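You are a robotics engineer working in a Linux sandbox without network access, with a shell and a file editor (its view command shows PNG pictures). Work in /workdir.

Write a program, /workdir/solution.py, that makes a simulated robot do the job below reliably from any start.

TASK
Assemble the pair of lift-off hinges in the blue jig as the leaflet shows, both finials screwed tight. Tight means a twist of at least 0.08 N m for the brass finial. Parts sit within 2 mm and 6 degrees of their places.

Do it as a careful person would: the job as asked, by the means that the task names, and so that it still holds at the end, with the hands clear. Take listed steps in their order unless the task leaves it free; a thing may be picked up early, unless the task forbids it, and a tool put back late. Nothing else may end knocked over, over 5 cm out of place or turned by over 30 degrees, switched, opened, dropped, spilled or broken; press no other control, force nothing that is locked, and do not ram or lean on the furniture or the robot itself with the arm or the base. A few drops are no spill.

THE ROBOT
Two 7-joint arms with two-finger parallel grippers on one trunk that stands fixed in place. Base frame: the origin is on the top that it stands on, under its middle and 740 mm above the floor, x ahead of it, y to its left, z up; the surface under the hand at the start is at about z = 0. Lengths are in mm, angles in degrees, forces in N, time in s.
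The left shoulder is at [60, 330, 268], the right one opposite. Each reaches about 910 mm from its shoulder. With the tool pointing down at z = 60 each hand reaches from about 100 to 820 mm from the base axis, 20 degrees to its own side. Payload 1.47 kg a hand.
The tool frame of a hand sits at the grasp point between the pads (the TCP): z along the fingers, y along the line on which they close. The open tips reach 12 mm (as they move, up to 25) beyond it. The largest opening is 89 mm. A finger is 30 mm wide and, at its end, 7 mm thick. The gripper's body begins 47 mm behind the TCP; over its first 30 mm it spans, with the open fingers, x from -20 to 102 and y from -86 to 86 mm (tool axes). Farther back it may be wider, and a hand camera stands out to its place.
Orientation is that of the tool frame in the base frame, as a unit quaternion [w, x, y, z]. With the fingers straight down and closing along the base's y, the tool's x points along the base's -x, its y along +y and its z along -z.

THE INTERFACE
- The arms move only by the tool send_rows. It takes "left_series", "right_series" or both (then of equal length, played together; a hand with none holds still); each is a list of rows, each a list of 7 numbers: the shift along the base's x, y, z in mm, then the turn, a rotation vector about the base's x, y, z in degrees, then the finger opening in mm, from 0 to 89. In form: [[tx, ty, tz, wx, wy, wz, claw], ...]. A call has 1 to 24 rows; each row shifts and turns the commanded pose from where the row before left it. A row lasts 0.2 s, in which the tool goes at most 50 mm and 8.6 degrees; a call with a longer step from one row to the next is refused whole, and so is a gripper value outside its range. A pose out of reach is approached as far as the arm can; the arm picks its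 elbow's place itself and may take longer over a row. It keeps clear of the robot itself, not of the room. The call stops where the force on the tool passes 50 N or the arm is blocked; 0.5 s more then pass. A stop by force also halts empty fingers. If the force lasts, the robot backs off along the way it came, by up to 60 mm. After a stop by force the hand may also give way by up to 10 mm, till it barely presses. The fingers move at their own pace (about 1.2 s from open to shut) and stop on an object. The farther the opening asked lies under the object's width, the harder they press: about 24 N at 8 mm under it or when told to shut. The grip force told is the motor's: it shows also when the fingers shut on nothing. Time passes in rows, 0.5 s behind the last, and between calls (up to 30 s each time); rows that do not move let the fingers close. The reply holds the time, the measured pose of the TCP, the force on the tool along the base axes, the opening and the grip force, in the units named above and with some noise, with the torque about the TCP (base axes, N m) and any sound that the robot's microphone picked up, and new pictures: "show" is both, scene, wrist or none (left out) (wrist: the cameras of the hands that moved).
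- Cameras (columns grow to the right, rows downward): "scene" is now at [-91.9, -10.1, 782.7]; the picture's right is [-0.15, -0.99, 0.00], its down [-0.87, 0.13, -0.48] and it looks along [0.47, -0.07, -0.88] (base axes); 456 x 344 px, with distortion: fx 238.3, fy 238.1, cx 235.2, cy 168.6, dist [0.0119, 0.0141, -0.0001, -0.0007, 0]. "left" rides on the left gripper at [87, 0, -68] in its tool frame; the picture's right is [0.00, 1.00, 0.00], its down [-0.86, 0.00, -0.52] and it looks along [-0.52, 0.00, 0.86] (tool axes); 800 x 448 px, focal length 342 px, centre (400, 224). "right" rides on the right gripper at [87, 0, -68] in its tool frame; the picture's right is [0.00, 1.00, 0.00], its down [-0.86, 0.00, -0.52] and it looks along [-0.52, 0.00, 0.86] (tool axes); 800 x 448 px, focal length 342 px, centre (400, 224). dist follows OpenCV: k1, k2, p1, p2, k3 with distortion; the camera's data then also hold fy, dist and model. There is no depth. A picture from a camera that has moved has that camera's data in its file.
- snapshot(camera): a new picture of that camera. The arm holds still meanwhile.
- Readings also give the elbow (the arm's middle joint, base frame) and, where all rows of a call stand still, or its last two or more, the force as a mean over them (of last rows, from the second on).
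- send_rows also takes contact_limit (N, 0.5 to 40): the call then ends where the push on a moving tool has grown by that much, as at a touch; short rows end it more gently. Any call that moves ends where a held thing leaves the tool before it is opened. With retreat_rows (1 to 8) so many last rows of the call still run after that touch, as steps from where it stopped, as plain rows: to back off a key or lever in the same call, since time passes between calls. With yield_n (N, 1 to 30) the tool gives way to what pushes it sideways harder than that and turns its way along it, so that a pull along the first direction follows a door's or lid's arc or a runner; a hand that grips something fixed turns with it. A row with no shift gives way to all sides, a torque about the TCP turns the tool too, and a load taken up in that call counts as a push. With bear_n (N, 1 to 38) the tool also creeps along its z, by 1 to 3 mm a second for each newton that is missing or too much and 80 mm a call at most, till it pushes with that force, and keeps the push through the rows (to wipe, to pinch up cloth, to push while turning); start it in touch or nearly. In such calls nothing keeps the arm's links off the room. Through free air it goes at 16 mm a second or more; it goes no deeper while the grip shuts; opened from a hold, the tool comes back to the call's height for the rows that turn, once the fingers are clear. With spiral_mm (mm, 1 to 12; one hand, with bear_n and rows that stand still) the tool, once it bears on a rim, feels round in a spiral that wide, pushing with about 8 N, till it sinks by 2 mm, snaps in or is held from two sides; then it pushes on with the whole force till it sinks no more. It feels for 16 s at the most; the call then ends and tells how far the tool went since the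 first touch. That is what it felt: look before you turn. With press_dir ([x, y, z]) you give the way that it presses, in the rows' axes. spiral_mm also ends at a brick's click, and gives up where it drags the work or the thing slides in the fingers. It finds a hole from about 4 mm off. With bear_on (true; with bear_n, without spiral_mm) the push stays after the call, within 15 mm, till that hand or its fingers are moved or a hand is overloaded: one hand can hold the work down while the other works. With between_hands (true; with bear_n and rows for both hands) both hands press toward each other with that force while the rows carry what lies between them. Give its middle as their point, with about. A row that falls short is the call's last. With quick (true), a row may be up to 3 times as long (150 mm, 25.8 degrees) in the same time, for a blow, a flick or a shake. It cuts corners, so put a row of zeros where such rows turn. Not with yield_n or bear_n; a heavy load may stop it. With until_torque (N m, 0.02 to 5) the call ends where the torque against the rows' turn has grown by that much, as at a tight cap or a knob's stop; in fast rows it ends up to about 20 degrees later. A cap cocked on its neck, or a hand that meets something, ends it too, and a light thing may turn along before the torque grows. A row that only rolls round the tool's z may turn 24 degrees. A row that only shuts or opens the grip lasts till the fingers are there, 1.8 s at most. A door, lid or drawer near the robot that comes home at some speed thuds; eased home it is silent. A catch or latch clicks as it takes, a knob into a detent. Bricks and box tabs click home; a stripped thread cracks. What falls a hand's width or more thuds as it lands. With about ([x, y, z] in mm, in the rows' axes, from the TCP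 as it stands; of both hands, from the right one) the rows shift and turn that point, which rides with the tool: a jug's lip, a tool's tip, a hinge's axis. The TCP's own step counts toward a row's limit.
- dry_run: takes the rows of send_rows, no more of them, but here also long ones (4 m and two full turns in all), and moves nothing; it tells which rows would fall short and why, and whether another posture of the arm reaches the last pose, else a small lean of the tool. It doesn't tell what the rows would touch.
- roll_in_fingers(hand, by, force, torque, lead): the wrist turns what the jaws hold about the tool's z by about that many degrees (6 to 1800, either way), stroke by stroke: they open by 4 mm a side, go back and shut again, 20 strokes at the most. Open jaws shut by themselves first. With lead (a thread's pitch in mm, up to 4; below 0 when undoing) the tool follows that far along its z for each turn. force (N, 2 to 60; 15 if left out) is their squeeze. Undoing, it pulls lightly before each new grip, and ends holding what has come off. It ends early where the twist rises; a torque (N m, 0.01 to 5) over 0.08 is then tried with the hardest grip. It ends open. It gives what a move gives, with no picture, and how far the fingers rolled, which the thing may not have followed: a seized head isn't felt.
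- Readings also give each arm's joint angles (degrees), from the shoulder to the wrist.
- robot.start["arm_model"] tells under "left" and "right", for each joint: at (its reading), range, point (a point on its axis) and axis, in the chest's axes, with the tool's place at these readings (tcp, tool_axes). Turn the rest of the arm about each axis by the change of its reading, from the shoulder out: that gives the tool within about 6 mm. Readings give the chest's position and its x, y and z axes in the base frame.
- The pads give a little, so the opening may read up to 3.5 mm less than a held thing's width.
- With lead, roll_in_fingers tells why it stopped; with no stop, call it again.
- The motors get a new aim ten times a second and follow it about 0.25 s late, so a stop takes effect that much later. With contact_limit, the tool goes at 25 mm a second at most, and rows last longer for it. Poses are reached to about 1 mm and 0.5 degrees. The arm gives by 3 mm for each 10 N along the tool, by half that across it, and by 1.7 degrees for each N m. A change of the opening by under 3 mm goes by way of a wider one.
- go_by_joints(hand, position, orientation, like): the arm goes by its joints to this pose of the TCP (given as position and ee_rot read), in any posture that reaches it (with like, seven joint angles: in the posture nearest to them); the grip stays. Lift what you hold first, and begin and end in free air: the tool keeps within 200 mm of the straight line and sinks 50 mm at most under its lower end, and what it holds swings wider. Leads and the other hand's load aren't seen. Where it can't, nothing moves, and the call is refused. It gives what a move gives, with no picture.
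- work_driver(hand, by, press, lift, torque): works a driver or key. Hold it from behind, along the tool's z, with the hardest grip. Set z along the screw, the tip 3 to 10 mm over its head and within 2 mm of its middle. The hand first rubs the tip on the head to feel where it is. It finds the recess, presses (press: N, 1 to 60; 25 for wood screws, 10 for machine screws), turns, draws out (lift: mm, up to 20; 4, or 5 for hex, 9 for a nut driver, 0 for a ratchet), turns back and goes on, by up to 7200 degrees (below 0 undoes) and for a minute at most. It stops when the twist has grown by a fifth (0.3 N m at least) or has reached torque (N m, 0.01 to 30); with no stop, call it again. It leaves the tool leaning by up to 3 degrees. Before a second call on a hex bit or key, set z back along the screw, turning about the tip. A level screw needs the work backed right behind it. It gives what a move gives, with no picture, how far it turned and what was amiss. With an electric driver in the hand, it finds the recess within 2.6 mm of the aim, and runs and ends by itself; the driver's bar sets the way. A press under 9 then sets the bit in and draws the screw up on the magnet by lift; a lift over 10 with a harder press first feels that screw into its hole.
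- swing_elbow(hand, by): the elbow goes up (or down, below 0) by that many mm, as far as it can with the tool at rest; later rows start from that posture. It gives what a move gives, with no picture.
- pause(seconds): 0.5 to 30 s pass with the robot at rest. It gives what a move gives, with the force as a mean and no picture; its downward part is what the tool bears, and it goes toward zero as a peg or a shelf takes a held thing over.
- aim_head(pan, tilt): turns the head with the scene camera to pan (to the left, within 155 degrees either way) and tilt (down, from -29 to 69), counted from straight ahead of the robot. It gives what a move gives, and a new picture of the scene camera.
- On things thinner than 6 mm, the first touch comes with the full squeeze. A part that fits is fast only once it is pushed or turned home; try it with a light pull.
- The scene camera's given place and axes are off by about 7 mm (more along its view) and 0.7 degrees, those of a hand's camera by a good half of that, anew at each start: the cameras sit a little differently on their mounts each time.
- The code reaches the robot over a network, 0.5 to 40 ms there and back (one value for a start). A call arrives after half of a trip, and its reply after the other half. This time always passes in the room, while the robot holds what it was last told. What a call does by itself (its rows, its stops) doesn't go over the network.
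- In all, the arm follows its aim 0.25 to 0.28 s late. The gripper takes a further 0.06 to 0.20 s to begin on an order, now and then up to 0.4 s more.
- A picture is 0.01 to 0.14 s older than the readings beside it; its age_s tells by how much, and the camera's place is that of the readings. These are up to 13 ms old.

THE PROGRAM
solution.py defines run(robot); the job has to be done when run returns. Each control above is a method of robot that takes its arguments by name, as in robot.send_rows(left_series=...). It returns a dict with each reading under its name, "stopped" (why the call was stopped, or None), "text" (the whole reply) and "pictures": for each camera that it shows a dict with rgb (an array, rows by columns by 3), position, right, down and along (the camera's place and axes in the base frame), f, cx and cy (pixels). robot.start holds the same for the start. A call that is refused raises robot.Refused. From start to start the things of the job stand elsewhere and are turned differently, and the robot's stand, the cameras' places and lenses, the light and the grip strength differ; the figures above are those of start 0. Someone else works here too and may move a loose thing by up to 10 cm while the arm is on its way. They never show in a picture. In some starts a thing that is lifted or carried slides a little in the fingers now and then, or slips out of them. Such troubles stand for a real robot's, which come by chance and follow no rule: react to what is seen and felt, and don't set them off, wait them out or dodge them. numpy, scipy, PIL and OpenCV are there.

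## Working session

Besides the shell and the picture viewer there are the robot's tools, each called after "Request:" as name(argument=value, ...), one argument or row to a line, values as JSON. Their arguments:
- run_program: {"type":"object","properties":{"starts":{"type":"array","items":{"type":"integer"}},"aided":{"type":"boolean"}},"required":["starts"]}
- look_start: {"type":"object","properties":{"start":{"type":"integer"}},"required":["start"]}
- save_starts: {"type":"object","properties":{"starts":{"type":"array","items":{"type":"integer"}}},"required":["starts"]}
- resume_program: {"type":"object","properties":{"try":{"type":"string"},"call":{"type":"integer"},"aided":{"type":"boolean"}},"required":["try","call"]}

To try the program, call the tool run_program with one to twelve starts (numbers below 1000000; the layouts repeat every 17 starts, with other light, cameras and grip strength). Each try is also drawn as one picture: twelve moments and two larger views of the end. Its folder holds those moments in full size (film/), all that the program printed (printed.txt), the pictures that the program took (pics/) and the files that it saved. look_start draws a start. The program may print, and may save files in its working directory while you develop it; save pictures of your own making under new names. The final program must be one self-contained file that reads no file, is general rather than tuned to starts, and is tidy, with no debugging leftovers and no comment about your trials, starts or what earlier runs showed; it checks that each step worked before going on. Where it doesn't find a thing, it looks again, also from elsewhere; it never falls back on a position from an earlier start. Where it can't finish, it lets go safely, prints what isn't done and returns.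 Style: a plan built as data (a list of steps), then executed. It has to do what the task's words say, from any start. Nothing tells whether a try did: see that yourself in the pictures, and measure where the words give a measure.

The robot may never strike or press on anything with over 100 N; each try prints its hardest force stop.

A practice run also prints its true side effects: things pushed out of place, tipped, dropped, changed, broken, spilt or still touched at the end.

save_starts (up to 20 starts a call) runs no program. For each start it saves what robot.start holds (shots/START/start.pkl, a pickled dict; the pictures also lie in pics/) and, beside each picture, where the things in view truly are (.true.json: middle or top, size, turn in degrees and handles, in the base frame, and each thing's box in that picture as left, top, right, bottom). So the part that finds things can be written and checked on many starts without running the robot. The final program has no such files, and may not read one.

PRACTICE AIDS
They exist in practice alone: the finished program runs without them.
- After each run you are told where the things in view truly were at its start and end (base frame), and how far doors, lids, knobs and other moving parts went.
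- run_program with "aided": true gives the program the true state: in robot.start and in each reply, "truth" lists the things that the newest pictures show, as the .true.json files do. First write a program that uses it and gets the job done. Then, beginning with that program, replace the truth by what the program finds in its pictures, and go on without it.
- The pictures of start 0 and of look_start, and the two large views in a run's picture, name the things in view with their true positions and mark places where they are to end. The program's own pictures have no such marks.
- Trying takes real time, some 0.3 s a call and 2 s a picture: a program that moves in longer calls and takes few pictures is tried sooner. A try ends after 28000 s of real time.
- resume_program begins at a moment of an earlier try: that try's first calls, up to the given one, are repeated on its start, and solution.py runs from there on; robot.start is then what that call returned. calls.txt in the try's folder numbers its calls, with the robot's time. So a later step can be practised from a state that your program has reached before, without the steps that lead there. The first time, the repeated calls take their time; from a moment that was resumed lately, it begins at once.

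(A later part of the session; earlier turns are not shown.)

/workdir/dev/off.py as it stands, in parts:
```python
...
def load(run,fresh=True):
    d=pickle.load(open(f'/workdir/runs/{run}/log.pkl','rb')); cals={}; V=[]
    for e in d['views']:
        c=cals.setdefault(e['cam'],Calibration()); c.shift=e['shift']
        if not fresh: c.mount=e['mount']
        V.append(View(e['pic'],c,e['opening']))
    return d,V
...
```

```bash
cd /workdir; cat dev/s1.py; echo ------; cat dev/off.py; echo ------; cat dev/p1.py; echo ------; cat dev/p2.py; echo -----; cat dev/crop.py; echo ----; cat dev/e12.py
```

```text
SURVEY=[(-40,300,280,90,25),(-10,130,175,50,12),(-30,230,170,135,10),(-70,200,280,180,25),(-50,60,260,215,15),(-20,300,190,255,20)]
def blue_blob(view):
    xs,ys=np.arange(0,700,3.),np.arange(-600,600,3.)
    grid=np.stack(np.meshgrid(xs,ys,[18.],indexing='ij'),-1)[:,:,0]
    at=view.project(grid).astype(np.float32)
    top=cv2.remap(view.rgb,at[...,0],at[...,1],cv2.INTER_LINEAR).astype(float)+4
    blue=((top[...,2]>1.7*top[...,0])&(top[...,2]>1.25*top[...,1])).astype(np.uint8)
    blue=cv2.morphologyEx(blue,cv2.MORPH_CLOSE,np.ones((9,15),np.uint8))
    n,lab,st,_=cv2.connectedComponentsWithStats(blue)
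    k=1+st[1:,4].argmax(); pts=grid[lab==k][:,:2].astype(np.float32)
    r=cv2.minAreaRect(pts); print('blob',r)
    return vec(*r[0],0)
def run(robot):
    A=[Arm(robot,'left'),Arm(robot,'right')]
    for a in A:
        a.claw=89; a.move(Pose(attitude(a.side*90),(280,a.side*430,320)))
    r=robot.snapshot(camera='scene'); T=list(r.get('truth',[]))
    sv=View(r['pictures']['scene'],Calibration()); J=blue_blob(sv)
    for a in A:
        for x,y,h,yaw,lean in SURVEY:
            R=attitude(yaw*a.side,lean); d=R@MOUNT.R@vec(0,-0.15,1); eye=R@MOUNT.p
            t=J+vec(x,y*a.side,10); cam=t-d*((h+eye[2]-10)/-d[2])
            try: a.move(Pose(R,cam-eye))
            except Trouble as e: print('TROUBLE',e)
            r=robot.snapshot(camera=a.name); T+=r.get('truth',[])
            v=View(r['pictures'][a.name],a.calibration,a.opening)
            a.camera_gaps.append(a.pose.p-(v.given@MOUNT.inv()).p); a.calibration.shift=np.mean(a.camera_gaps,axis=0)
        a.move(Pose(attitude(a.side*90),(280,J[1]+a.side*430,320)))
    savelog(J=J,truth=T)
------
import os,sys,pickle,time,glob
os.system(f'cd /workdir; cat src/[1-9]*.py > /tmp/lib{os.getpid()}.tmp; mv /tmp/lib{os.getpid()}.tmp /tmp/lib0.py'); sys.path.insert(0,'/tmp'); sys.dont_write_bytecode=True
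from lib0 import *
np.set_printoptions(suppress=True, precision=2, linewidth=200)
def load(run,fresh=True):
    d=pickle.load(open(f'/workdir/runs/{run}/log.pkl','rb')); cals={}; V=[]
    for e in d['views']:
        c=cals.setdefault(e['cam'],Calibration()); c.shift=e['shift']
        if not fresh: c.mount=e['mount']
        V.append(View(e['pic'],c,e['opening']))
    return d,V
def truths(d,name):
    out=[]
    for t in d['truth']:
        if name in t['name'] and not any(norm(vec(*t['centre'])-o['centre'])<5 for o in out): out.append(t)
    return out
def draw(v,bodies,scale=1,im=None,col=(0,255,0)):
    if im is None: im=cv2.resize(np.ascontiguousarray((255*(v.rgb[...,::-1]/255.)**0.7).astype(np.uint8)),None,fx=scale,fy=scale,interpolation=cv2.INTER_CUBIC)
    for b in bodies:
        p,_=b.shape.outline(b.pose.local(v.camera.p),1.5); p=b.pose.at(p); p=p[v.sees(p,bodies)]
        for q in (v.project(p)+.5)*scale: im[int(q[1]),int(q[0])]=col
    return im
def mosaic(ims,out,cols):
    h=max(i.shape[0] for i in ims); w=max(i.shape[1] for i in ims); rows=-(-len(ims)//cols)
    o=np.zeros((rows*(h+2),cols*(w+2),3),np.uint8)
    for k,i in enumerate(ims): o[k//cols*(h+2):k//cols*(h+2)+i.shape[0],k%cols*(w+2):k%cols*(w+2)+i.shape[1]]=i
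    cv2.imwrite(out,o)
------
import sys; sys.path.insert(0,'/workdir/dev')
from off import *
def posts():
    return [Body('robot',post_shape((0,14,65),(0,330,51)),Pose(None,(60,s*330,0))) for s in (1,-1)]+[Body('robot',post_shape((0,70,50),(0,350,42)),Pose())]
def survey(V,say=print):
    t=time.time(); R=posts()
    S=Search('jig',V[:1],R); spot=S.spots((100,-500,12),(600,500,12),5)[0]; P=S.upright(spot,(30,30),80)
    P=Search('jig',V[1:],R).upright(P.at(SHAPES['jig'].middle),(40,40),10,P.R)
    P=Pose(P.R,(*P.p[:2],0)); flat=(10,10,.01,.01,.01,3)
    F=[Body('jig',SHAPES['jig'],P,flat)]
    for s in(1,-1):
        F+=[Body('rack',rack_shape(s),P@Pose(None,(20,s*280,0)),flat),Body('block',block_shape(s),P@Pose(None,(-85,s*240,0)),flat)]
    cals=[V[1].calibration,V[-1].calibration]
    plates=Shape()
    for b in F:
        lo,hi=b.shape.boxes[0]; off=P.local(b.pose.p); plates.box(lo+off,hi+off,'top')
    W=Body('plates',plates,P,flat); fit([W],V[1:],(16,12,8,6,4),calibrations=cals,spacing=5)
    for b in F: b.pose=W.pose@P.inv()@b.pose; b.slack=vec(2,2,.01,.01,.01,1)
    fit(F,V[1:],(3,2,2),calibrations=cals,spacing=3)
    say('jig0',P.p,'jig',F[0].pose.p,to_rotvec(F[0].pose.R)[2].round(2),[round(float(b.support),2) for b in F],cals[0].mount,cals[1].mount,round(time.time()-t,1))
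    lean=turn(Y,29.5); t=time.time()
    P=Search('leaflet',V,R).upright(F[0].pose.at((230,0,134)),(110,220),20,F[0].pose.R@lean)
    Lf=Body('leaflet',SHAPES['leaflet'],P,(10,10,.3,1,.05,2)); p0=Lf.pose; fit([Lf],V[1:],(20,14,8,4,2),spacing=5)
    say('leaflet',p0.p,Lf.pose.p,to_rotvec(Lf.pose.R),round(Lf.support,2),round(time.time()-t,1))
    return F,R,Lf
if __name__=='__main__':
  for s in map(int,sys.argv[1:]):
    d,V=load(f'017_start{s}'); print('---',s)
    F,R,Lf=survey(V); tl=truths(d,'leaflet')[0]; a=np.radians(tl['yaw']+90); print('   truth foot',vec(*tl['centre'])-96.5*vec(np.cos(a),np.sin(a),0),tl['yaw']+90)
    pickle.dump((F,R,Lf,V[1].calibration.mount,V[-1].calibration.mount),open(f'/tmp/sv{s}.pkl','wb'))
------
import sys; sys.path.insert(0,'/workdir/dev')
from off import *
for s in map(int,sys.argv[1:]):
    d,V=load(f'017_start{s}'); print('---',s); F,R,Lf,V[1].calibration.mount,V[-1].calibration.mount=pickle.load(open(f'/tmp/sv{s}.pkl','rb'))
    V=V[1:]; J=F[0].pose; back=Shape(); back.box((0,-212,-6),(170,212,297)); K=F+R+[Body('leaflet',back,Lf.pose)]
    def report(b,name,more=''):
        T=truths(d,name); t=min(T,key=lambda t:norm(b.middle-t['centre'])) if T else dict(centre=(0,0,0),tilt=0)
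        print(f"  {b.kind[:4]} err {(b.middle-t['centre']).round(1)} tilt {angle_between(b.pose.R[:,2],Z):.0f}/{t['tilt']}",more)
    for kind,off in (('frame leaf',lambda s:Pose(turn(Z,90*s),(20,s*218,8))),('pin',lambda s:Pose(None,(-85,s*195,8)))):
        t0=time.time()
        for sd in(1,-1): b=Search(kind,V,K,(J@off(sd)).at(SHAPES[kind].middle)).judge(J@off(sd)); K.append(b)
    for kind,lo,hi in (('ring',(-105,170,27),(-65,310,27)),('ring',(-105,-310,27),(-65,-170,27)),('door leaf',(-280,-470,4),(190,470,34)),('finial',(-280,-470,8),(190,470,38))):
        t0=time.time(); S=Search(kind,V,K); sp=S.spots(J.p+lo,J.p+hi)
        for p in sp[:4]:
            S=Search(kind,V,K,p); b=S.part_at(p); kind=='ring' or report(b,kind,[(round(angle_between(o.pose.R[:,2],b.pose.R[:,2])),round(float(o.merit),2),int(o.total)) for o in sorted(S.all,key=lambda o:-o.merit)[:3]])
            if b.merit>.4: K.append(b)
    pickle.dump(K,open(f'/tmp/k{s}.pkl','wb'))
-----
from off import *
def crops(V,K,b,colour,size=70,scale=3,n=6):
    ims=[];ev=[]
    for v in V:
        if v.sees(b.middle[None],margin=20)[0]:
            im=draw(v,[b],scale); c=(v.project(b.middle)*scale).astype(int)
            e=cv2.resize(((v.evidence(colour,[k for k in K if k is not b and k.kind not in('jig','rack','block')]).astype(np.float32)+1)*127).astype(np.uint8),None,fx=scale,fy=scale)
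            cut=lambda im: cv2.getRectSubPix(im,(size*scale,size*scale),(float(c[0]),float(c[1])))
            ims.append(cut(im)); ev.append(cv2.cvtColor(cut(e),cv2.COLOR_GRAY2BGR))
    pad=[np.zeros_like(ims[0])]*n
    return (ims+pad)[:n],(ev+pad)[:n]
----
def run(robot):
    L,R=Arm(robot,'left'),Arm(robot,'right')
    L.calibration.mount=vec(-1.96,-1.56,2.28,-0.61,0.17,0.31); L.camera_gaps=[vec(-.2,-.1,-.5)]*9
    R.calibration.mount=vec(1.71,-0.05,0.39,-0.17,0.05,-0.14); R.camera_gaps=[vec(0,.7,.45)]*9
    J=Pose(None,(330,-70.5,0)); jig=Body('jig',jig_shape(),J)
    L.claw=0; R.claw=34
    R.move(Pose(attitude(-90),(380,-330,250)))
    held=Pose(axes_from(vec(0.009,0.005,-1),vec(-1,0.004,-0.009)),(26.2,-0.3,96.5))
    goal=J@Pose(turn(Z,90),(0,-66,10))
    T=goal@held.inv()
    L.move(Pose(attitude(135),(320,0,300)),T.shifted(vec(0,3,110)))
    L.creep(T.shifted(vec(0,3,75)))
    v=L.look()
    fr=Body('frame',SHAPES['frame leaf'],J@Pose(turn(Z,-90),(0,-66,10)),(1,1,.01,1,1,2))
    pin=Body('pin',SHAPES['pin'],J@Pose(None,(0,-66,22)),(1,1,.01,1,1,.01))
    ring=Body('ring',SHAPES['ring'],J@Pose(None,(0,-66,57)),(1,1,.01,1,1,.01))
    D=Body('door',SHAPES['door leaf'],v.tool@held,(2,.5,2,.5,2,.5))
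    fit([D,pin,ring,fr],[v],(4,2,2),others=[jig],spacing=1.0); held=v.tool.inv()@D.pose; show('held',held); show('pin',pin.pose); print(D.support,pin.support,ring.support,fr.support, np.sqrt(np.diag(D.spread)))
    T=goal@held.inv()
    L.creep(T.shifted(vec(0,3,42))); L.creep(T.shifted(vec(0,0,40)));  L.creep(T.shifted(vec(0,0,37.5)))
    L.feel(T.shifted(vec(0,0,-5)),12)
    if L.pose.p[2]>T.p[2]+3: print('not seated'); return
    L.grip(20); L.move(L.aim.shifted(60*Z)); L.look(); L.move(Pose(attitude(90),(330,250,280)))
    O=attitude(-90); g=vec(446.1,-269.5,25+9)
    R.move(Pose(O,g+vec(0,0,50))); R.creep(Pose(O,g+22*Z)); R.creep(Pose(O,g)); R.grip(0); hold=R.pose.inv()@Pose(None,(446.1,-269.5,0)); show('hold',hold); R.move(R.aim.shifted(150*Z))
    T=Pose(attitude(-90),J.at((0,-66,110+34))+hold.p[0]*-Y)
    R.move(T.shifted(vec(0,0,30))); R.creep(T.shifted(12*Z)); R.creep(T.shifted(3*Z))
    R.feel(T.shifted(-8*Z),5,1)
    R.look(); truth(robot,['finial','door'])
    for i in range(5):
        r=robot.roll_in_fingers(hand='right',by=360,lead=1.25,torque=0.12); R.read(r); print(brief(r)); truth(robot,['finial'])
        if r['stopped']: break
    R.look()
    savelog()
```

View /workdir/start0/pics/000_scene.png

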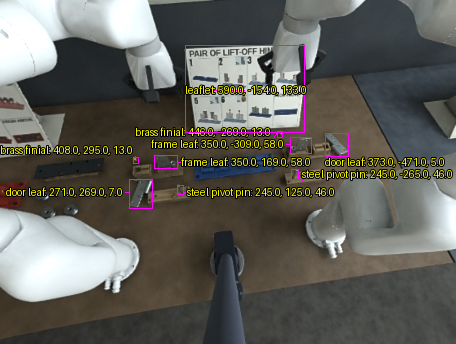

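```bash
cd /workdir; ls runs; ls runs/017_start0 runs/017_start0/* | head -60; ls pics | head -30; cat dev/e11.py | head -80
```

```text
002_start1
003_start0
004_start0
006_start0
007_start0
008_start0
009_start0
010_start0
011_start0
012_start0
013_start0
013_start15
013_start9
014_start0
015_start0
016_start0
017_start0
017_start1
017_start10
017_start11
017_start2
017_start3
017_start4
017_start5
017_start6
017_start7
017_start8
017_start9
runs/017_start0/calls.txt
runs/017_start0/film.png
runs/017_start0/log.pkl
runs/017_start0/printed.txt
runs/017_start0/solution.py

runs/017_start0:
calls.txt
film
film.png
log.pkl
pics
printed.txt
solution.py

runs/017_start0/film:
00_0s.png
01_6s.png
02_6s.png
03_6s.png
04_13s.png
05_19s.png
06_19s.png
07_25s.png
08_32s.png
09_41s.png
10_41s.png
11_41s.png

runs/017_start0/pics:
000_left.json
000_left.png
000_right.json
000_right.png
000_scene.json
000_scene.png
004_scene.json
004_scene.png
006_left.json
006_left.png
008_left.json
008_left.png
011_left.json
011_left.png
013_left.json
013_left.png
015_left.json
015_left.png
018_left.json
018_left.png
022_right.json
022_right.png
024_right.json
024_right.png
026_right.json
026_right.png
029_right.json
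029_right.png
031_right.json
031_right.png
def run(robot):
    L,R,B=setup(robot); J=B['jig'].pose
    L.claw=0; R.claw=34
    R.go(Pose(orient(-200),(340,-330,280)),Pose(orient(-90),(380,-330,250)))
    held=Pose(axes_from(vec(0.009,0.005,-1),vec(-1,0.004,-0.009)),(26.2,-0.3,96.5))
    goal=J@Pose(turn(Z,90),(0,-66,10))
    T=goal@held.inv()
    L.go(Pose(orient(135),(320,0,300)),T.shifted(vec(0,3,110)))
    v=L.look('over')
    fr=Body('frame',SHAPES['frame leaf'],J@Pose(turn(Z,-90),(0,-66,10)),(1,1,.01,1,1,2))
    pin=Body('pin',SHAPES['pin'],J@Pose(None,(0,-66,22)),(1,1,.01,1,1,.01))
    ring=Body('ring',SHAPES['ring'],J@Pose(None,(0,-66,57)),(1,1,.01,1,1,.01))
    D=Body('door',SHAPES['door leaf'],v.tool@held,(2,.5,2,.5,2,.5))
    fit([D,pin,ring,fr],[v],(4,2,2),others=[B['jig']]); held=v.tool.inv()@D.pose; show('held',held); show('pin',pin.pose); print(D.support,pin.support,ring.support,fr.support)
    T=goal@held.inv()
    L.go(T.shifted(vec(0,3,39)),step=10,contact_limit=5); L.go(T.shifted(vec(0,0,38)),step=1,contact_limit=5); v=L.look('close')
    L.go(T.shifted(vec(0,0,-5)),step=3,contact_limit=6)
    L.grip(20); L.by((0,0,60)); L.look('done'); L.go(Pose(orient(90),(330,250,280)))
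    O=orient(-90); g=vec(446.1,-269.5,25+9)
    R.go(Pose(O,g+vec(0,0,50))); R.go(Pose(O,g),step=10,contact_limit=5); R.grip(0); R.by((0,0,150))
    T=Pose(orient(-90),J.at((0,-66,110+34)))
    R.go(T.shifted(vec(0,0,30))); R.go(T.shifted(vec(0,0,3)),step=10)
    R.go(T.shifted(vec(0,0,-8)),step=1,contact_limit=4)
    R.look('in'); truth(R,['finial','door'])
    for i in range(4):
        r=robot.roll_in_fingers(hand='right',by=360,lead=1.25,torque=0.12); R.take(r); print(brief(r)); truth(R,['finial','door'])
    R.look('after')
    savelog()
```

```bash
cd /workdir; ls runs/015_start0/pics runs/015_start0/film; cat runs/015_start0/printed.txt | tail -30; ls /tmp/*.png | head -50; python3 - <<'E'
import json,glob
for s in range(17):
    f=glob.glob(f'/workdir/shots/{s}/pics/*scene.true.json')
    T=json.load(open(f[0]))
    T=T if isinstance(T,list) else T.get('things',T)
    print(s,[(t['name'][:6],[round(x) for x in t['centre']],t.get('yaw'),t.get('tilt')) for t in T if 'door' in t['name'] or 'finial' in t['name'] or 'leaflet' in t['name']])
E
```

```text
runs/015_start0/film:
00_144s.png
01_153s.png
02_172s.png
03_183s.png
04_183s.png
05_202s.png
06_229s.png
07_229s.png
08_256s.png
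09_256s.png
10_279s.png
11_279s.png

runs/015_start0/pics:
157_right.json
157_right.png
162_left.json
162_left.png
170_left.json
170_left.png
183_right.json
183_right.png
184_scene.json
184_scene.png
187_scene.json
187_scene.png
190_scene.json
190_scene.png
193_scene.json
193_scene.png
196_scene.json
196_scene.png
197_right.json
197_right.png
   l t162.6 n15 p[ 330.6 -109.5  103.3] y89 l2 e[ 0.3 -1.6  4.8] F[-1.9, 3.3, 9.3] w2.6 j7 -16 el520 {'contact_limit': 12}  
   l t163.9 n1 p[ 330.6 -109.4  103.4] y90 l2 e[ 0.3 -1.5  4.9] F[0.0, 0.5, 0.6] w20.2 j7 -16 el520   
   l t165.6 n2 p[ 329.7 -109.5  158.7] y90 l2 e[-0.6 -1.6  0.2] F[-0.7, -0.1, 1.4] w20.2 j7 -21 el535   
   l t168.1 n10 p[329.7 249.3 278. ] y90 l1 e[-0.3 -0.7 -2. ] F[0.0, 1.3, 0.3] w20.2 j7 -85 el522   
   r t169.8 n5 p[ 447.3 -266.2   83.4] y90 l0 e[ 1.2  3.3 -0.6] F[-0.1, 0.0, 0.3] w34.4 j7 -81 el563   
   r t171.7 n6 p[ 445.3 -268.2   55.2] y90 l0 e[-0.8  1.3 -0.8] F[-0.7, -0.4, 0.7] w34.4 j7 -95 el552 {'contact_limit': 6.0}  
   r t173.2 n5 p[ 445.8 -267.9   33.7] y90 l0 e[-0.3  1.6 -0.3] F[-0.4, -0.2, 0.7] w34.4 j7 -101 el539 {'contact_limit': 6.0}  
   r t174.5 n1 p[ 445.8 -267.9   33.6] y90 l0 e[-0.1  0.5 -0.2] F[-0.4, 0.2, -0.2] w16.8 j7 -101 el539   
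hold [-1.6, 0.2, 33.6] [[-0.006, 1.0, -0.0], [1.0, 0.006, 0.003], [0.003, 0.0, -1.0]]
   r t176.1 n4 p[ 446.7 -268.   184.5] y90 l0 e[0.8 0.4 0.7] F[0.0, 0.1, -0.4] w16.8 j7 -61 el544   
   r t178.4 n5 p[ 330.  -137.3  174.9] y90 l0 e[ 0.  -2.4  0.9] F[-1.0, -0.4, -0.9] w16.8 j7 -37 el540   
   r t179.7 n4 p[ 331.  -135.5  155.8] y90 l0 e[ 1.  -0.6 -0.2] F[0.4, 0.9, -0.2] w16.8 j7 -37 el546 {'contact_limit': 6.0}  
   r t180.6 n2 p[ 330.2 -135.5  147.3] y90 l0 e[ 0.2 -0.6  0.3] F[-0.4, -0.3, -0.8] w16.8 j7 -37 el549 {'contact_limit': 6.0}  
   r t182.9 n12 p[ 330.7 -134.9  143.2] y90 l0 e[ 0.7 -0.   7.2] F[0.9, -0.4, 0.1] w16.8 j7 -38 el548 {'contact_limit': 5} stopped in row 9 (right hand): the force on the tool changed by as much as was asked; the commanded pose now lies on the row's line, as far along as t 
   T door leaf [271.0, 269.0, 7.0] 69.0 85 [-6.0, 20.0]
   T door leaf [330.0, -120.0, 60.0] 90.0 0 [10.0, 110.0]
   T brass finial [408.0, 295.0, 13.0] -129.0 0 [0.0, 26.0]
   T brass finial [331.0, -136.0, 122.0] 62.0 0 [109.0, 135.0]
time: 201.7 | right_position: [330.0, -135.9, 142.0] | right_ee_rot: [-0.004, -0.705, 0.709, 0.0] | right_wrist_force: [-0.5, 0.4, -0.4] | right_mean force: [-0.01, -0.08, 0.01] | right_ft_torque: [0.01, 0.0, -0.02] | right_width: 25.4 | right_finger_force: 0.1 | fingers rolled: 360.0 | strokes: 3
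   T brass finial [408.0, 295.0, 13.0] -129.0 0 [0.0, 26.0]
   T brass finial [330.0, -136.0, 121.0] 62.0 0 [108.0, 134.0]
time: 228.6 | right_position: [329.8, -136.8, 140.6] | right_ee_rot: [-0.002, -0.705, 0.71, 0.002] | right_wrist_force: [0.4, 0.2, -0.3] | right_mean force: [0.11, -0.14, -0.06] | right_ft_torque: [-0.04, 0.0, 0.01] | right_width: 25.4 | right_finger_force: 0.0 | fingers rolled: 360.0 | strokes: 3
   T brass finial [408.0, 295.0, 13.0] -129.0 0 [0.0, 26.0]
   T brass finial [330.0, -136.0, 120.0] 62.0 0 [107.0, 133.0]
time: 255.5 | right_position: [329.7, -135.2, 140.2] | right_ee_rot: [-0.002, -0.703, 0.711, 0.004] | right_wrist_force: [-0.6, 0.5, -0.2] | right_mean force: [0.27, -0.14, -0.02] | right_ft_torque: [0.0, 0.01, 0.03] | right_width: 25.4 | right_finger_force: 0.2 | fingers rolled: 360.0 | strokes: 3
   T brass finial [408.0, 295.0, 13.0] -129.0 0 [0.0, 26.0]
   T brass finial [329.0, -136.0, 119.0] 62.0 0 [106.0, 132.0]
time: 279.2 | right_position: [329.8, -135.5, 139.5] | right_ee_rot: [-0.001, 0.94, -0.341, -0.004] | right_wrist_force: [-0.2, -0.4, -0.6] | right_mean force: [0.25, -0.15, -0.01] | right_ft_torque: [0.02, -0.01, 0.01] | right_width: 25.4 | right_finger_force: 0.0 | fingers rolled: 170.0 | strokes: 3 | stopped: the twist at the wrist rose to the torque asked for
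   T brass finial [408.0, 295.0, 13.0] -129.0 0 [0.0, 26.0]
   T brass finial [330.0, -136.0, 118.0] -117.0 0 [105.0, 131.0]
/tmp/a.png
/tmp/b.png
/tmp/m.png
0 [('door l', [271, 269, 7], 69.0, 85), ('door l', [373, -471, 5], -67.0, 90), ('brass ', [408, 295, 13], -129.0, 0), ('brass ', [446, -269, 13], 63.0, 0), ('leafle', [590, -154, 133], -95.0, 0)]
1 [('door l', [368, 160, 5], 28.0, 90), ('door l', [364, -393, 8], 58.0, 93), ('brass ', [259, 332, 8], -92.0, 90), ('brass ', [385, -366, 13], -16.0, 0), ('leafle', [545, -12, 133], -85.0, 0)]
2 [('door l', [118, 60, 5], -179.0, 90), ('door l', [224, -432, 5], -68.0, 90), ('brass ', [350, 316, 8], 179.0, 90), ('brass ', [322, -76, 21], 141.0, 52), ('leafle', [580, -103, 133], -97.0, 0)]
3 [('door l', [305, 72, 18], 102.0, 105), ('door l', [356, -178, 8], -120.0, 83), ('brass ', [358, -55, 13], -140.0, 0), ('brass ', [381, -281, 13], 69.0, 0), ('leafle', [536, -124, 133], -86.0, 0)]
4 [('door l', [186, 260, 5], 30.0, 90), ('door l', [425, 4, 5], 168.0, 90), ('brass ', [439, -239, 13], 81.0, 0), ('leafle', [579, 33, 133], -91.0, 0)]
5 [('door l', [215, 285, 5], -58.0, 90), ('brass ', [401, -329, 13], 118.0, 0), ('leafle', [527, -65, 133], -99.0, 0)]
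6 [('door l', [304, 231, 9], -18.0, 90), ('door l', [421, -478, 9], 79.0, 91), ('brass ', [405, -107, 13], -105.0, 0), ('leafle', [571, -81, 133], -96.0, 0)]
7 [('door l', [397, 212, 9], -154.0, 88), ('door l', [234, -273, 5], 83.0, 90), ('brass ', [382, 471, 13], -127.0, 0), ('brass ', [208, -203, 13], 46.0, 0), ('leafle', [531, 178, 133], -81.0, 0)]
8 [('door l', [168, 94, 5], 142.0, 90), ('door l', [433, -415, 5], -25.0, 90), ('brass ', [443, 287, 13], -77.0, 0), ('brass ', [444, -338, 8], 113.0, 90), ('leafle', [535, -105, 133], -95.0, 0)]
9 [('door l', [269, 81, 9], 24.0, 88), ('door l', [393, -59, 9], 45.0, 95), ('brass ', [339, -417, 13], 50.0, 0), ('leafle', [595, -96, 133], -91.0, 0)]
10 [('door l', [109, 138, 5], -6.0, 90), ('door l', [216, 15, 5], 170.0, 90), ('brass ', [305, -359, 8], 52.0, 90), ('leafle', [536, 94, 133], -90.0, 0)]
11 [('door l', [419, 8, 7], -156.0, 85), ('door l', [81, -449, 5], 67.0, 90), ('brass ', [164, 158, 13], 28.0, 0), ('brass ', [249, -282, 13], 149.0, 0), ('leafle', [573, -288, 133], -93.0, 0)]
12 [('door l', [177, 164, 5], -127.0, 90), ('door l', [373, -298, 7], -146.0, 85), ('brass ', [343, -6, 13], -83.0, 0), ('leafle', [524, 87, 133], -83.0, 0)]
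13 [('door l', [179, 159, 5], -168.0, 90), ('door l', [284, -172, 10], -111.0, 95), ('brass ', [417, 135, 13], -82.0, 0), ('brass ', [414, -256, 13], -50.0, 0), ('leafle', [577, 55, 133], -96.0, 0)]
14 [('door l', [360, 171, 5], 6.0, 90), ('door l', [354, -468, 9], -131.0, 82), ('leafle', [481, -165, 133], -94.0, 0)]
15 [('door l', [453, 381, 5], -110.0, 90), ('door l', [215, -323, 5], -52.0, 90), ('brass ', [440, 131, 13], -67.0, 0), ('brass ', [254, -49, 13], 53.0, 0), ('leafle', [595, 1, 133], -92.0, 0)]
16 [('door l', [438, 327, 5], 118.0, 90), ('door l', [366, -411, 9], 111.0, 90), ('brass ', [243, 326, 13], 165.0, 0), ('brass ', [387, -284, 13], 10.0, 0), ('leafle', [568, -121, 133], -91.0, 0)]
```

View /workdir/runs/015_start0/film.png

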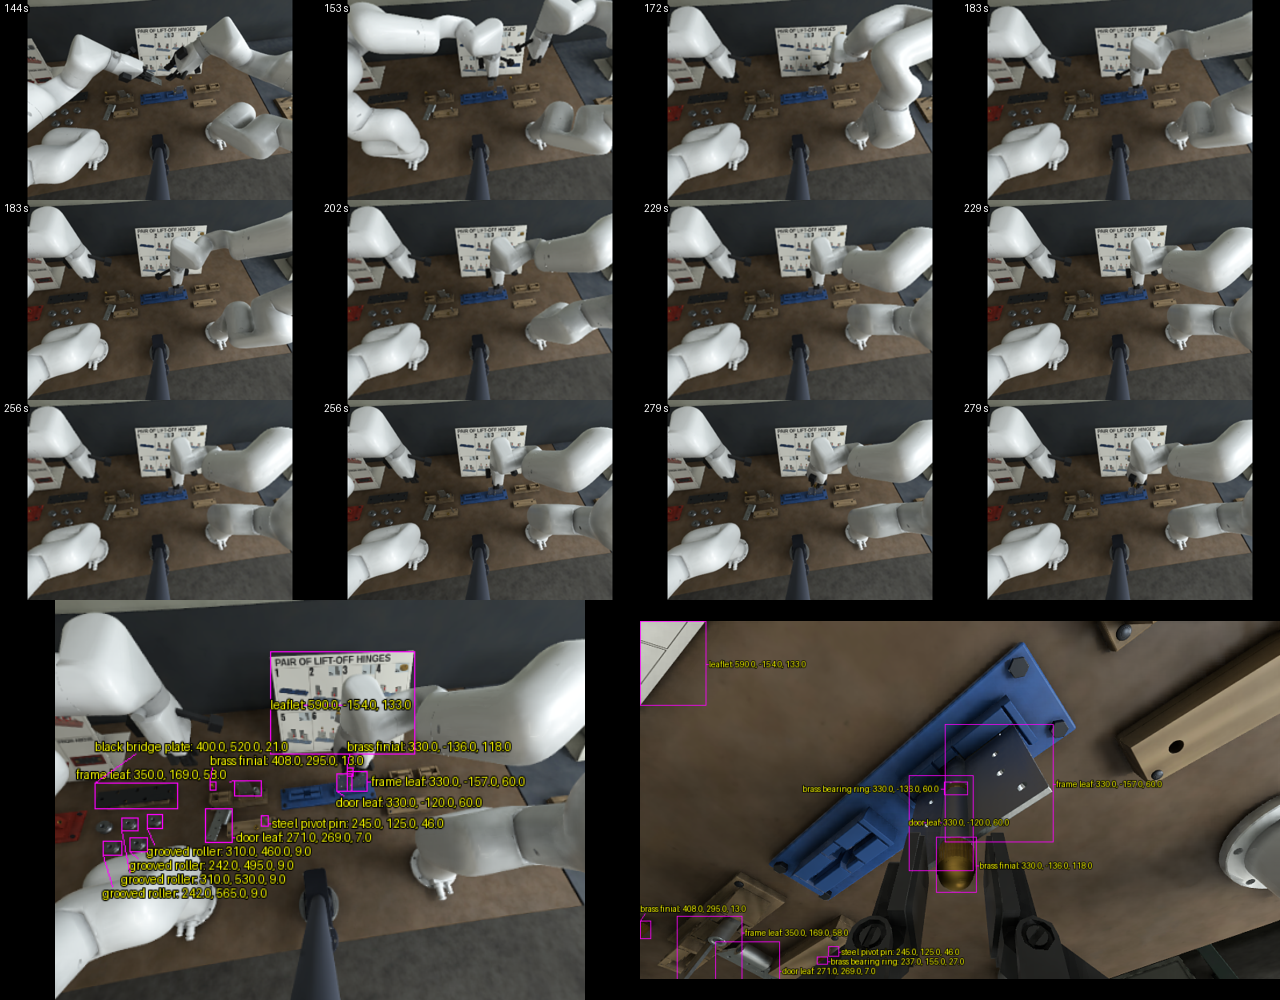

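```bash
cd /workdir; for f in e7 e8 e9 e10 e13; do echo "--- $f"; cat dev/$f.py; done; cat runs/017_start0/printed.txt | head -30; cat runs/017_start9/printed.txt | head -30
```

```text
--- e7
def run(robot):
    L,R,B=setup(robot); J=B['jig'].pose
    R.claw=0
    G=Pose(axes_from(-Z,vec(0.924,0.382,0)),(399.1,-470.2,25.3))
    leaf=Pose(axes_from(vec(-0.924,-0.382,0.017),vec(0.376,-0.916,-0.140)),(413.65,-437.92,6.77))
    held=G.inv()@leaf; show('held0',held)
    v=R.look('held'); D=Body('door',SHAPES['door leaf'],v.tool@held,(3,3,3,8,8,8)); fit([D],[v],(10,6,4,2,2)); held=v.tool.inv()@D.pose; show('held1',held); print(D.support,np.sqrt(np.diag(D.spread)).round(2))
    H=Pose(orient(-270,-45),(290,-50,260))
    path=[Pose(orient(-215),(330,-300,280)),Pose(orient(-270,-20),(300,-180,280)),H]
    dry(R,*path); R.go(*path,tag='present'); joints(R)
    v=R.look('present'); D.pose=v.tool@held; fit([D],[v]); show('held2',v.tool.inv()@D.pose); print(D.support)
    def grasp(): 
        P=D.pose; x=P.R[:,0]*np.sign(P.R[0,0])
        return Pose(axes_from(-P.R[:,2],x),P.at((26,0,97)))
    T=grasp(); show('T',T); L.claw=24
    path=[Pose(orient(135),(320,280,320)),T.nudged(vec(0,0,-90,0,0,0))]
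    dry(L,*path,T); L.go(*path,tag='near'); joints(L)
    v2=L.look('near'); D2=D.placed(D.pose); fit([D2],[v2]); show('by left',D2.pose); show('by right',D.pose); print(D2.support)
    L.go(T.nudged(vec(0,0,-40,0,0,0)),step=15); v3=L.look('nearer')
    fit([D],[v,v2,v3]); show('both',D.pose); print(D.support)
    T=grasp(); dry(L,T); L.go(T,step=5,contact_limit=5,tag='in'); L.look('in'); R.look('in')
    L.grip(0); R.take(L.reply); print(R.force,R.torque)
    R.grip(50); v4=L.look('got'); v5=R.look('got')
    R.go(R.goal.nudged(vec(0,0,-60,0,0,0)),step=10); v6=R.look('back'); v7=L.look('got2')
    for n,V in (('own',[v7]),('other',[v6]),('both',[v6,v7])):
        E=D.placed(D.pose); fit([E],V); show(n,v7.tool.inv()@E.pose); print(E.support,np.sqrt(np.diag(E.spread)).round(2))
    robot.snapshot(camera='scene')
    savelog()
--- e8
def run(robot):
    L,R,B=setup(robot); J=B['jig'].pose
    L.claw=0; R.claw=34
    R.go(Pose(orient(-200),(340,-330,280)),Pose(orient(-90),(380,-330,250)))
    held=Pose(axes_from(vec(0.009,0.005,-1),vec(-1,0.004,-0.009)),(26.2,-0.3,96.5))
    goal=J@Pose(turn(Z,90),(0,-66,10))
    T=goal@held.inv(); show('T',T)
    L.go(Pose(orient(135),(320,0,300)),T.shifted(vec(0,0,110)))
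    v=L.look('over')
    fr=Body('frame',SHAPES['frame leaf'],J@Pose(turn(Z,-90),(0,-66,10)),(1,1,.01,1,1,2))
    pin=Body('pin',SHAPES['pin'],J@Pose(None,(0,-66,22)),(1,1,.01,1,1,.01))
    ring=Body('ring',SHAPES['ring'],J@Pose(None,(0,-66,57)),(1,1,.01,1,1,.01))
    D=Body('door',SHAPES['door leaf'],v.tool@held,(2,.5,2,.5,2,.5))
    fit([D,pin,ring,fr],[v],(4,2,2),others=[B['jig']]); show('held',v.tool.inv()@D.pose); show('pin',pin.pose); print(D.support,pin.support,ring.support,fr.support)
    L.go(T.shifted(vec(0,0,42)),step=10); v=L.look('close')
    for i in range(14):
        L.by((0,0,-4),step=2,contact_limit=6,tag='down')
        if L.stopped: break
    L.look('in')
    L.grip(20); L.by((0,0,60)); L.look('done'); L.go(Pose(orient(90),(330,250,280)))
    t=vec(446,-269,13)
    V=[R.view(t,130,90,0),R.view(t,130,45,-15),R.view(t,110,130,-10,up=0.1)]
    F=Body('finial',SHAPES['finial'],Pose(None,(446,-269,0)),(3,3,.01,.01,.01,.01)); fit([F],V); print(F.pose.p,F.support)
    O=orient(-90); g=F.pose.p+vec(0,0,25+7)
    R.go(Pose(O,g+vec(0,0,50))); R.go(Pose(O,g),step=10,contact_limit=5); R.grip(0); R.look('held'); R.by((0,0,150)); R.look('lifted')
    # show it to the other camera
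    R.go(Pose(orient(-90,30),(330,-60,230)))
    p=R.pose.at((0,0,22))
    L.claw=80
    for yaw,lean in((270,-20),(250,-35)):
        O2=orient(yaw,lean)
    for yaw,lean in((90,35),(90,55)):
        O2=orient(yaw,lean); d=unit(O2@MOUNT.R@vec(0,-.3,1)); P=Pose(O2,p-d*130-O2@MOUNT.p)
        if dry(L,P): L.go(P,contact_limit=8); L.look('side')
    truth(L)
    savelog()
--- e9
def run(robot):
    L,R,B=setup(robot); J=B['jig'].pose
    R.claw=0; L.claw=80
    R.go(Pose(orient(-180),(340,-200,260)),Pose(orient(-270,-30),(330,-150,260)),Pose(orient(-270,-80),(330,-100,260)))
    p=R.pose.at((0,0,22))
    for yaw,lean in((90,20),(90,45)):
        O2=orient(yaw,lean); d=unit(O2@MOUNT.R@vec(0,-.3,1)); P=Pose(O2,p-d*100-O2@MOUNT.p)
        if dry(L,P): L.go(P.shifted(vec(0,40,40))); L.go(P,contact_limit=8); L.look('side'); show('Rtool',R.pose)
    L.go(Pose(orient(90),(330,250,280)))
    R.go(Pose(orient(-270,-30),(330,-150,260)),Pose(orient(-180),(330,-137,230)))
    T=Pose(orient(-180),J.at((0,-66,110+32.6)))
    R.go(T.shifted(vec(0,0,30))); R.look('over'); R.go(T.shifted(vec(0,0,5)),step=10)
    for i in range(10):
        R.by((0,0,-2),step=1,contact_limit=5,tag='down')
        if R.stopped: break
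    R.look('in'); truth(R,['finial'])
    for i in range(4):
        r=robot.roll_in_fingers(hand='right',by=360,lead=1.0,torque=0.12); R.take(r); print(r['text']); truth(R,['finial'])
    R.look('after')
    savelog()
--- e10
def run(robot):
    np.set_printoptions(suppress=True)
    L,R=Arm(robot,'left'),Arm(robot,'right')
    fr=[t['centre'] for t in robot.start['truth'] if t['name']=='frame leaf']
    lf=[t for t in robot.start['truth'] if t['name']=='leaflet'][0]
    print(fr,lf)
    J=np.mean(fr,axis=0)-vec(20,0,58)
    R.go(Pose(orient(-90),(300,-380,300)))
    for a in (L,R):
        a.go(Pose(orient(90*a.side),(300,380*a.side,300)))
        s=a.side
        for (yaw,lean,dist,dx,dy,w) in ((90,0,260,0,60,89),(90,45,230,0,100,60),(90,-20,280,-20,100,40),(45,30,230,0,100,24),(10,10,260,-20,120,10),(10,40,230,10,120,0),(90,20,210,0,-60,30),
             (135,0,260,-10,100,89),(180,-10,280,-30,120,70),(180,15,220,-30,120,50),(225,0,260,-20,150,34),(270,0,250,-20,200,20),(270,-25,290,-20,160,16),(270,35,230,-20,150,5),(180,10,260,-30,240,44),(90,20,220,-30,240,80)):
            a.claw=w
            O=orient(yaw*s,lean); d=unit(O@MOUNT.R@vec(0,-.2,1)); P=Pose(O,J+vec(dx,s*dy,15)-d*dist-O@MOUNT.p)
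            P.p[2]=max(P.p[2],155)
            a.go(P); a.grip(w); a.look('cal'); LOG[-1].update(J=J,joints=a.reply[a.name+'_joint angles'],raw=(a.raw.p,a.raw.R))
        a.go(Pose(orient(90*a.side),(300,380*a.side,300)))
    savelog()
--- e13
def run(robot):
    Arm.follow=_follow
    R=Arm(robot,'right'); L=Arm(robot,'left')
    L.move(Pose(attitude(90),(300,380,300)))
    def p(t): print(t,(R.pose.p-R.aim.p).round(1),to_rotvec(R.pose.R@R.aim.R.T).round(1),R.elbow.round(0),R.last['time'])
    R.move(Pose(attitude(-90),(440,-270,200))); p('fast')
    for i in range(6): R.follow([R.aim.shifted(vec(0,0,-0.01))]*1); p('tiny')
    for i in range(3): R.follow([R.aim.shifted(vec(0,0,-0.01*k)) for k in range(1,9)]); p('tiny8')
    for i in range(8): R.follow([R.aim.shifted(vec(0.3,0,0))]); p('x.3')
    for i in range(8): R.follow([R.aim.shifted(vec(0,0.6,0))]); p('y.6')
    for i in range(6): R.follow(R.sweep([R.aim.shifted(vec(0,0,-4))],4),contact_limit=6); p('z4/1')
    for i in range(6): R.follow(R.sweep([R.aim.shifted(vec(0,0,4))],0.5),contact_limit=6); p('z4/8')
    for k,q in enumerate([(330,-137,200),(245,-265,200),(350,-320,200),(330,-100,200),(440,-400,200),(330,-137,200)]):
        R.move(Pose(attitude(-90),q)); p('fast')
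        R.follow(R.sweep([R.aim.shifted(vec(0,0,-20))],5),contact_limit=6); p('  z20/4')
        R.follow(R.sweep([R.aim.shifted(vec(0,0,-10))],1),contact_limit=6); p('  z10/10')
        R.follow(R.sweep([R.aim.shifted(vec(0,0,-10))],1),contact_limit=6); p('  z10/10')
        R.follow(R.sweep([R.aim.shifted(vec(0,0,-3))],1),contact_limit=6); p('  z3/3')
   l t3.0 n12 p[280.8 431.9 320.2] y90 l0 e[0.8 1.9 0.2] F[-0.7, 0.4, -0.5] w89.1 j7 -97 el496   
   r t5.9 n12 p[ 280.  -430.1  320.1] y90 l0 e[ 0.  -0.1  0.1] F[0.0, 0.0, -0.5] w88.9 j7 -80 el455   
blob ((325.87445068359375, -70.54217529296875), (291.23974609375, 71.50691223144531), 89.2838363647461)
   l t7.3 n4 p[284.2 294.2 280.8] y90 l25 e[-1.7 -0.5  0.8] F[-0.2, -1.0, 0.1] w89.1 j7 -91 el481   
   l t10.0 n7 p[331.   79.7 174.6] y50 l12 e[-0.3  1.9 -0.4] F[1.4, -0.3, 0.9] w89.1 j7 -102 el566   
   l t12.9 n11 p[282.5 175.1 170.4] y135 l10 e[0.4 1.9 0.4] F[0.0, -0.2, 0.2] w89.1 j7 -25 el495   
   l t15.0 n7 p[190.6 130.4 280.7] y180 l25 e[-0.   0.9  0.7] F[0.0, -0.2, 0.3] w89.1 j7 33 el354   
   l t16.6 n5 p[258.7 -21.6 259.7] y215 l15 e[ 0.   1.  -0.3] F[0.9, -0.6, 0.3] w89.1 j7 66 el456   
   l t19.1 n6 p[293.7 183.5 188.6] y255 l20 e[-0.3 -1.7 -1.4] F[-0.9, -0.4, 0.6] w89.1 j7 79 el416   
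   l t23.9 n21 p[278.1 359.4 319.8] y90 l0 e[-1.9 -0.1 -0.2] F[0.2, 0.0, 0.4] w89.1 j7 -84 el482   
   r t25.2 n4 p[ 284.8 -434.5  279.6] y90 l25 e[-1.1  1.3 -0.4] F[-0.5, -0.1, -0.5] w88.9 j7 -87 el424   
   r t27.3 n7 p[ 331.1 -218.9  176.1] y50 l12 e[-0.2 -0.   1.1] F[-0.7, -0.2, 0.2] w88.9 j7 -93 el508   
   r t30.1 n11 p[ 282.9 -314.9  170. ] y135 l10 e[ 0.8 -0.6  0. ] F[0.5, 0.6, -0.9] w88.9 j7 -28 el429   
   r t32.1 n7 p[ 190.5 -270.2  277.6] y180 l25 e[-0.1  0.3 -2.4] F[0.0, -0.6, 0.5] w88.9 j7 18 el248   
   r t33.6 n5 p[ 256.9 -115.6  258. ] y215 l15 e[-1.8  2.9 -2. ] F[0.0, -0.7, -1.1] w88.9 j7 54 el433   
   r t36.1 n6 p[ 291.9 -321.5  187.3] y255 l20 e[-2.1  4.8 -2.7] F[0.4, -0.5, 0.1] w88.9 j7 64 el415   
   r t40.9 n21 p[ 279.8 -498.5  319.5] y90 l0 e[-0.2  2.  -0.5] F[0.3, 1.0, -0.1] w88.9 j7 -104 el500   
   l t3.0 n12 p[280.1 429.8 317.9] y90 l0 e[ 0.1 -0.2 -2.1] F[-0.7, 0.6, 0.1] w88.8 j7 -98 el491   
   r t6.0 n12 p[ 280.4 -430.3  320.8] y90 l0 e[ 0.4 -0.3  0.8] F[-0.5, 0.2, 0.1] w88.9 j7 -80 el457   
blob ((323.4320068359375, -25.397506713867188), (66.2712173461914, 285.62841796875), 1.080924153327942)
   l t7.4 n4 p[284.4 340.2 279.4] y90 l25 e[ 1.   0.4 -0.6] F[-0.2, -0.2, 0.1] w88.8 j7 -98 el485   
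   l t10.2 n7 p[328.4 124.  175.3] y50 l12 e[-0.4  1.   0.3] F[0.8, 0.6, 0.3] w88.8 j7 -106 el560   
   l t13.8 n11 p[279.1 218.8 169.1] y135 l10 e[-0.6  0.4 -0.9] F[0.7, -0.3, -0.5] w88.8 j7 -33 el471   
   l t15.8 n7 p[185.4 173.6 280. ] y180 l25 e[-2.8 -1.   0. ] F[0.2, 0.3, -0.4] w88.8 j7 23 el286   
   l t17.5 n5 p[256.1  22.1 259.3] y215 l15 e[-0.1 -0.5 -0.7] F[-0.2, 0.1, 0.2] w88.8 j7 55 el409   
   l t19.4 n6 p[291.4 231.3 188.5] y255 l20 e[-0.2  0.9 -1.5] F[-0.2, -0.6, -0.1] w88.8 j7 66 el365   
   l t24.3 n21 p[278.9 405.  319.9] y90 l0 e[-1.1  0.4 -0.1] F[0.7, 0.6, -0.4] w88.8 j7 -96 el491   
   r t25.7 n4 p[ 283.5 -391.4  281.6] y90 l25 e[ 0.1 -0.8  1.6] F[-0.7, 0.2, -0.2] w88.9 j7 -83 el425   
   r t27.7 n7 p[ 328.  -172.6  174.5] y50 l12 e[-0.8  1.1 -0.5] F[-0.4, 0.7, 1.0] w88.9 j7 -92 el531   
   r t30.5 n11 p[ 280.6 -269.1  169.1] y135 l10 e[ 0.9  0.1 -0.9] F[-0.2, -0.7, 0.7] w88.9 j7 -21 el445   
   r t32.5 n7 p[ 187.8 -223.7  280.3] y180 l25 e[-0.4  1.7  0.3] F[0.6, -0.8, 0.2] w88.9 j7 30 el293   
   r t34.1 n5 p[256.1 -71.  261.4] y215 l15 e[-0.1  2.4  1.4] F[-0.2, -0.3, -0.4] w88.9 j7 65 el476   
   r t36.1 n6 p[ 290.7 -280.7  190.9] y255 l20 e[-0.9  0.5  0.9] F[-0.1, -0.2, 0.2] w88.9 j7 76 el440   
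   r t40.9 n21 p[ 279.  -455.1  319.2] y90 l0 e[-1.   0.3 -0.8] F[0.6, 1.1, 0.1] w88.9 j7 -91 el474   
```

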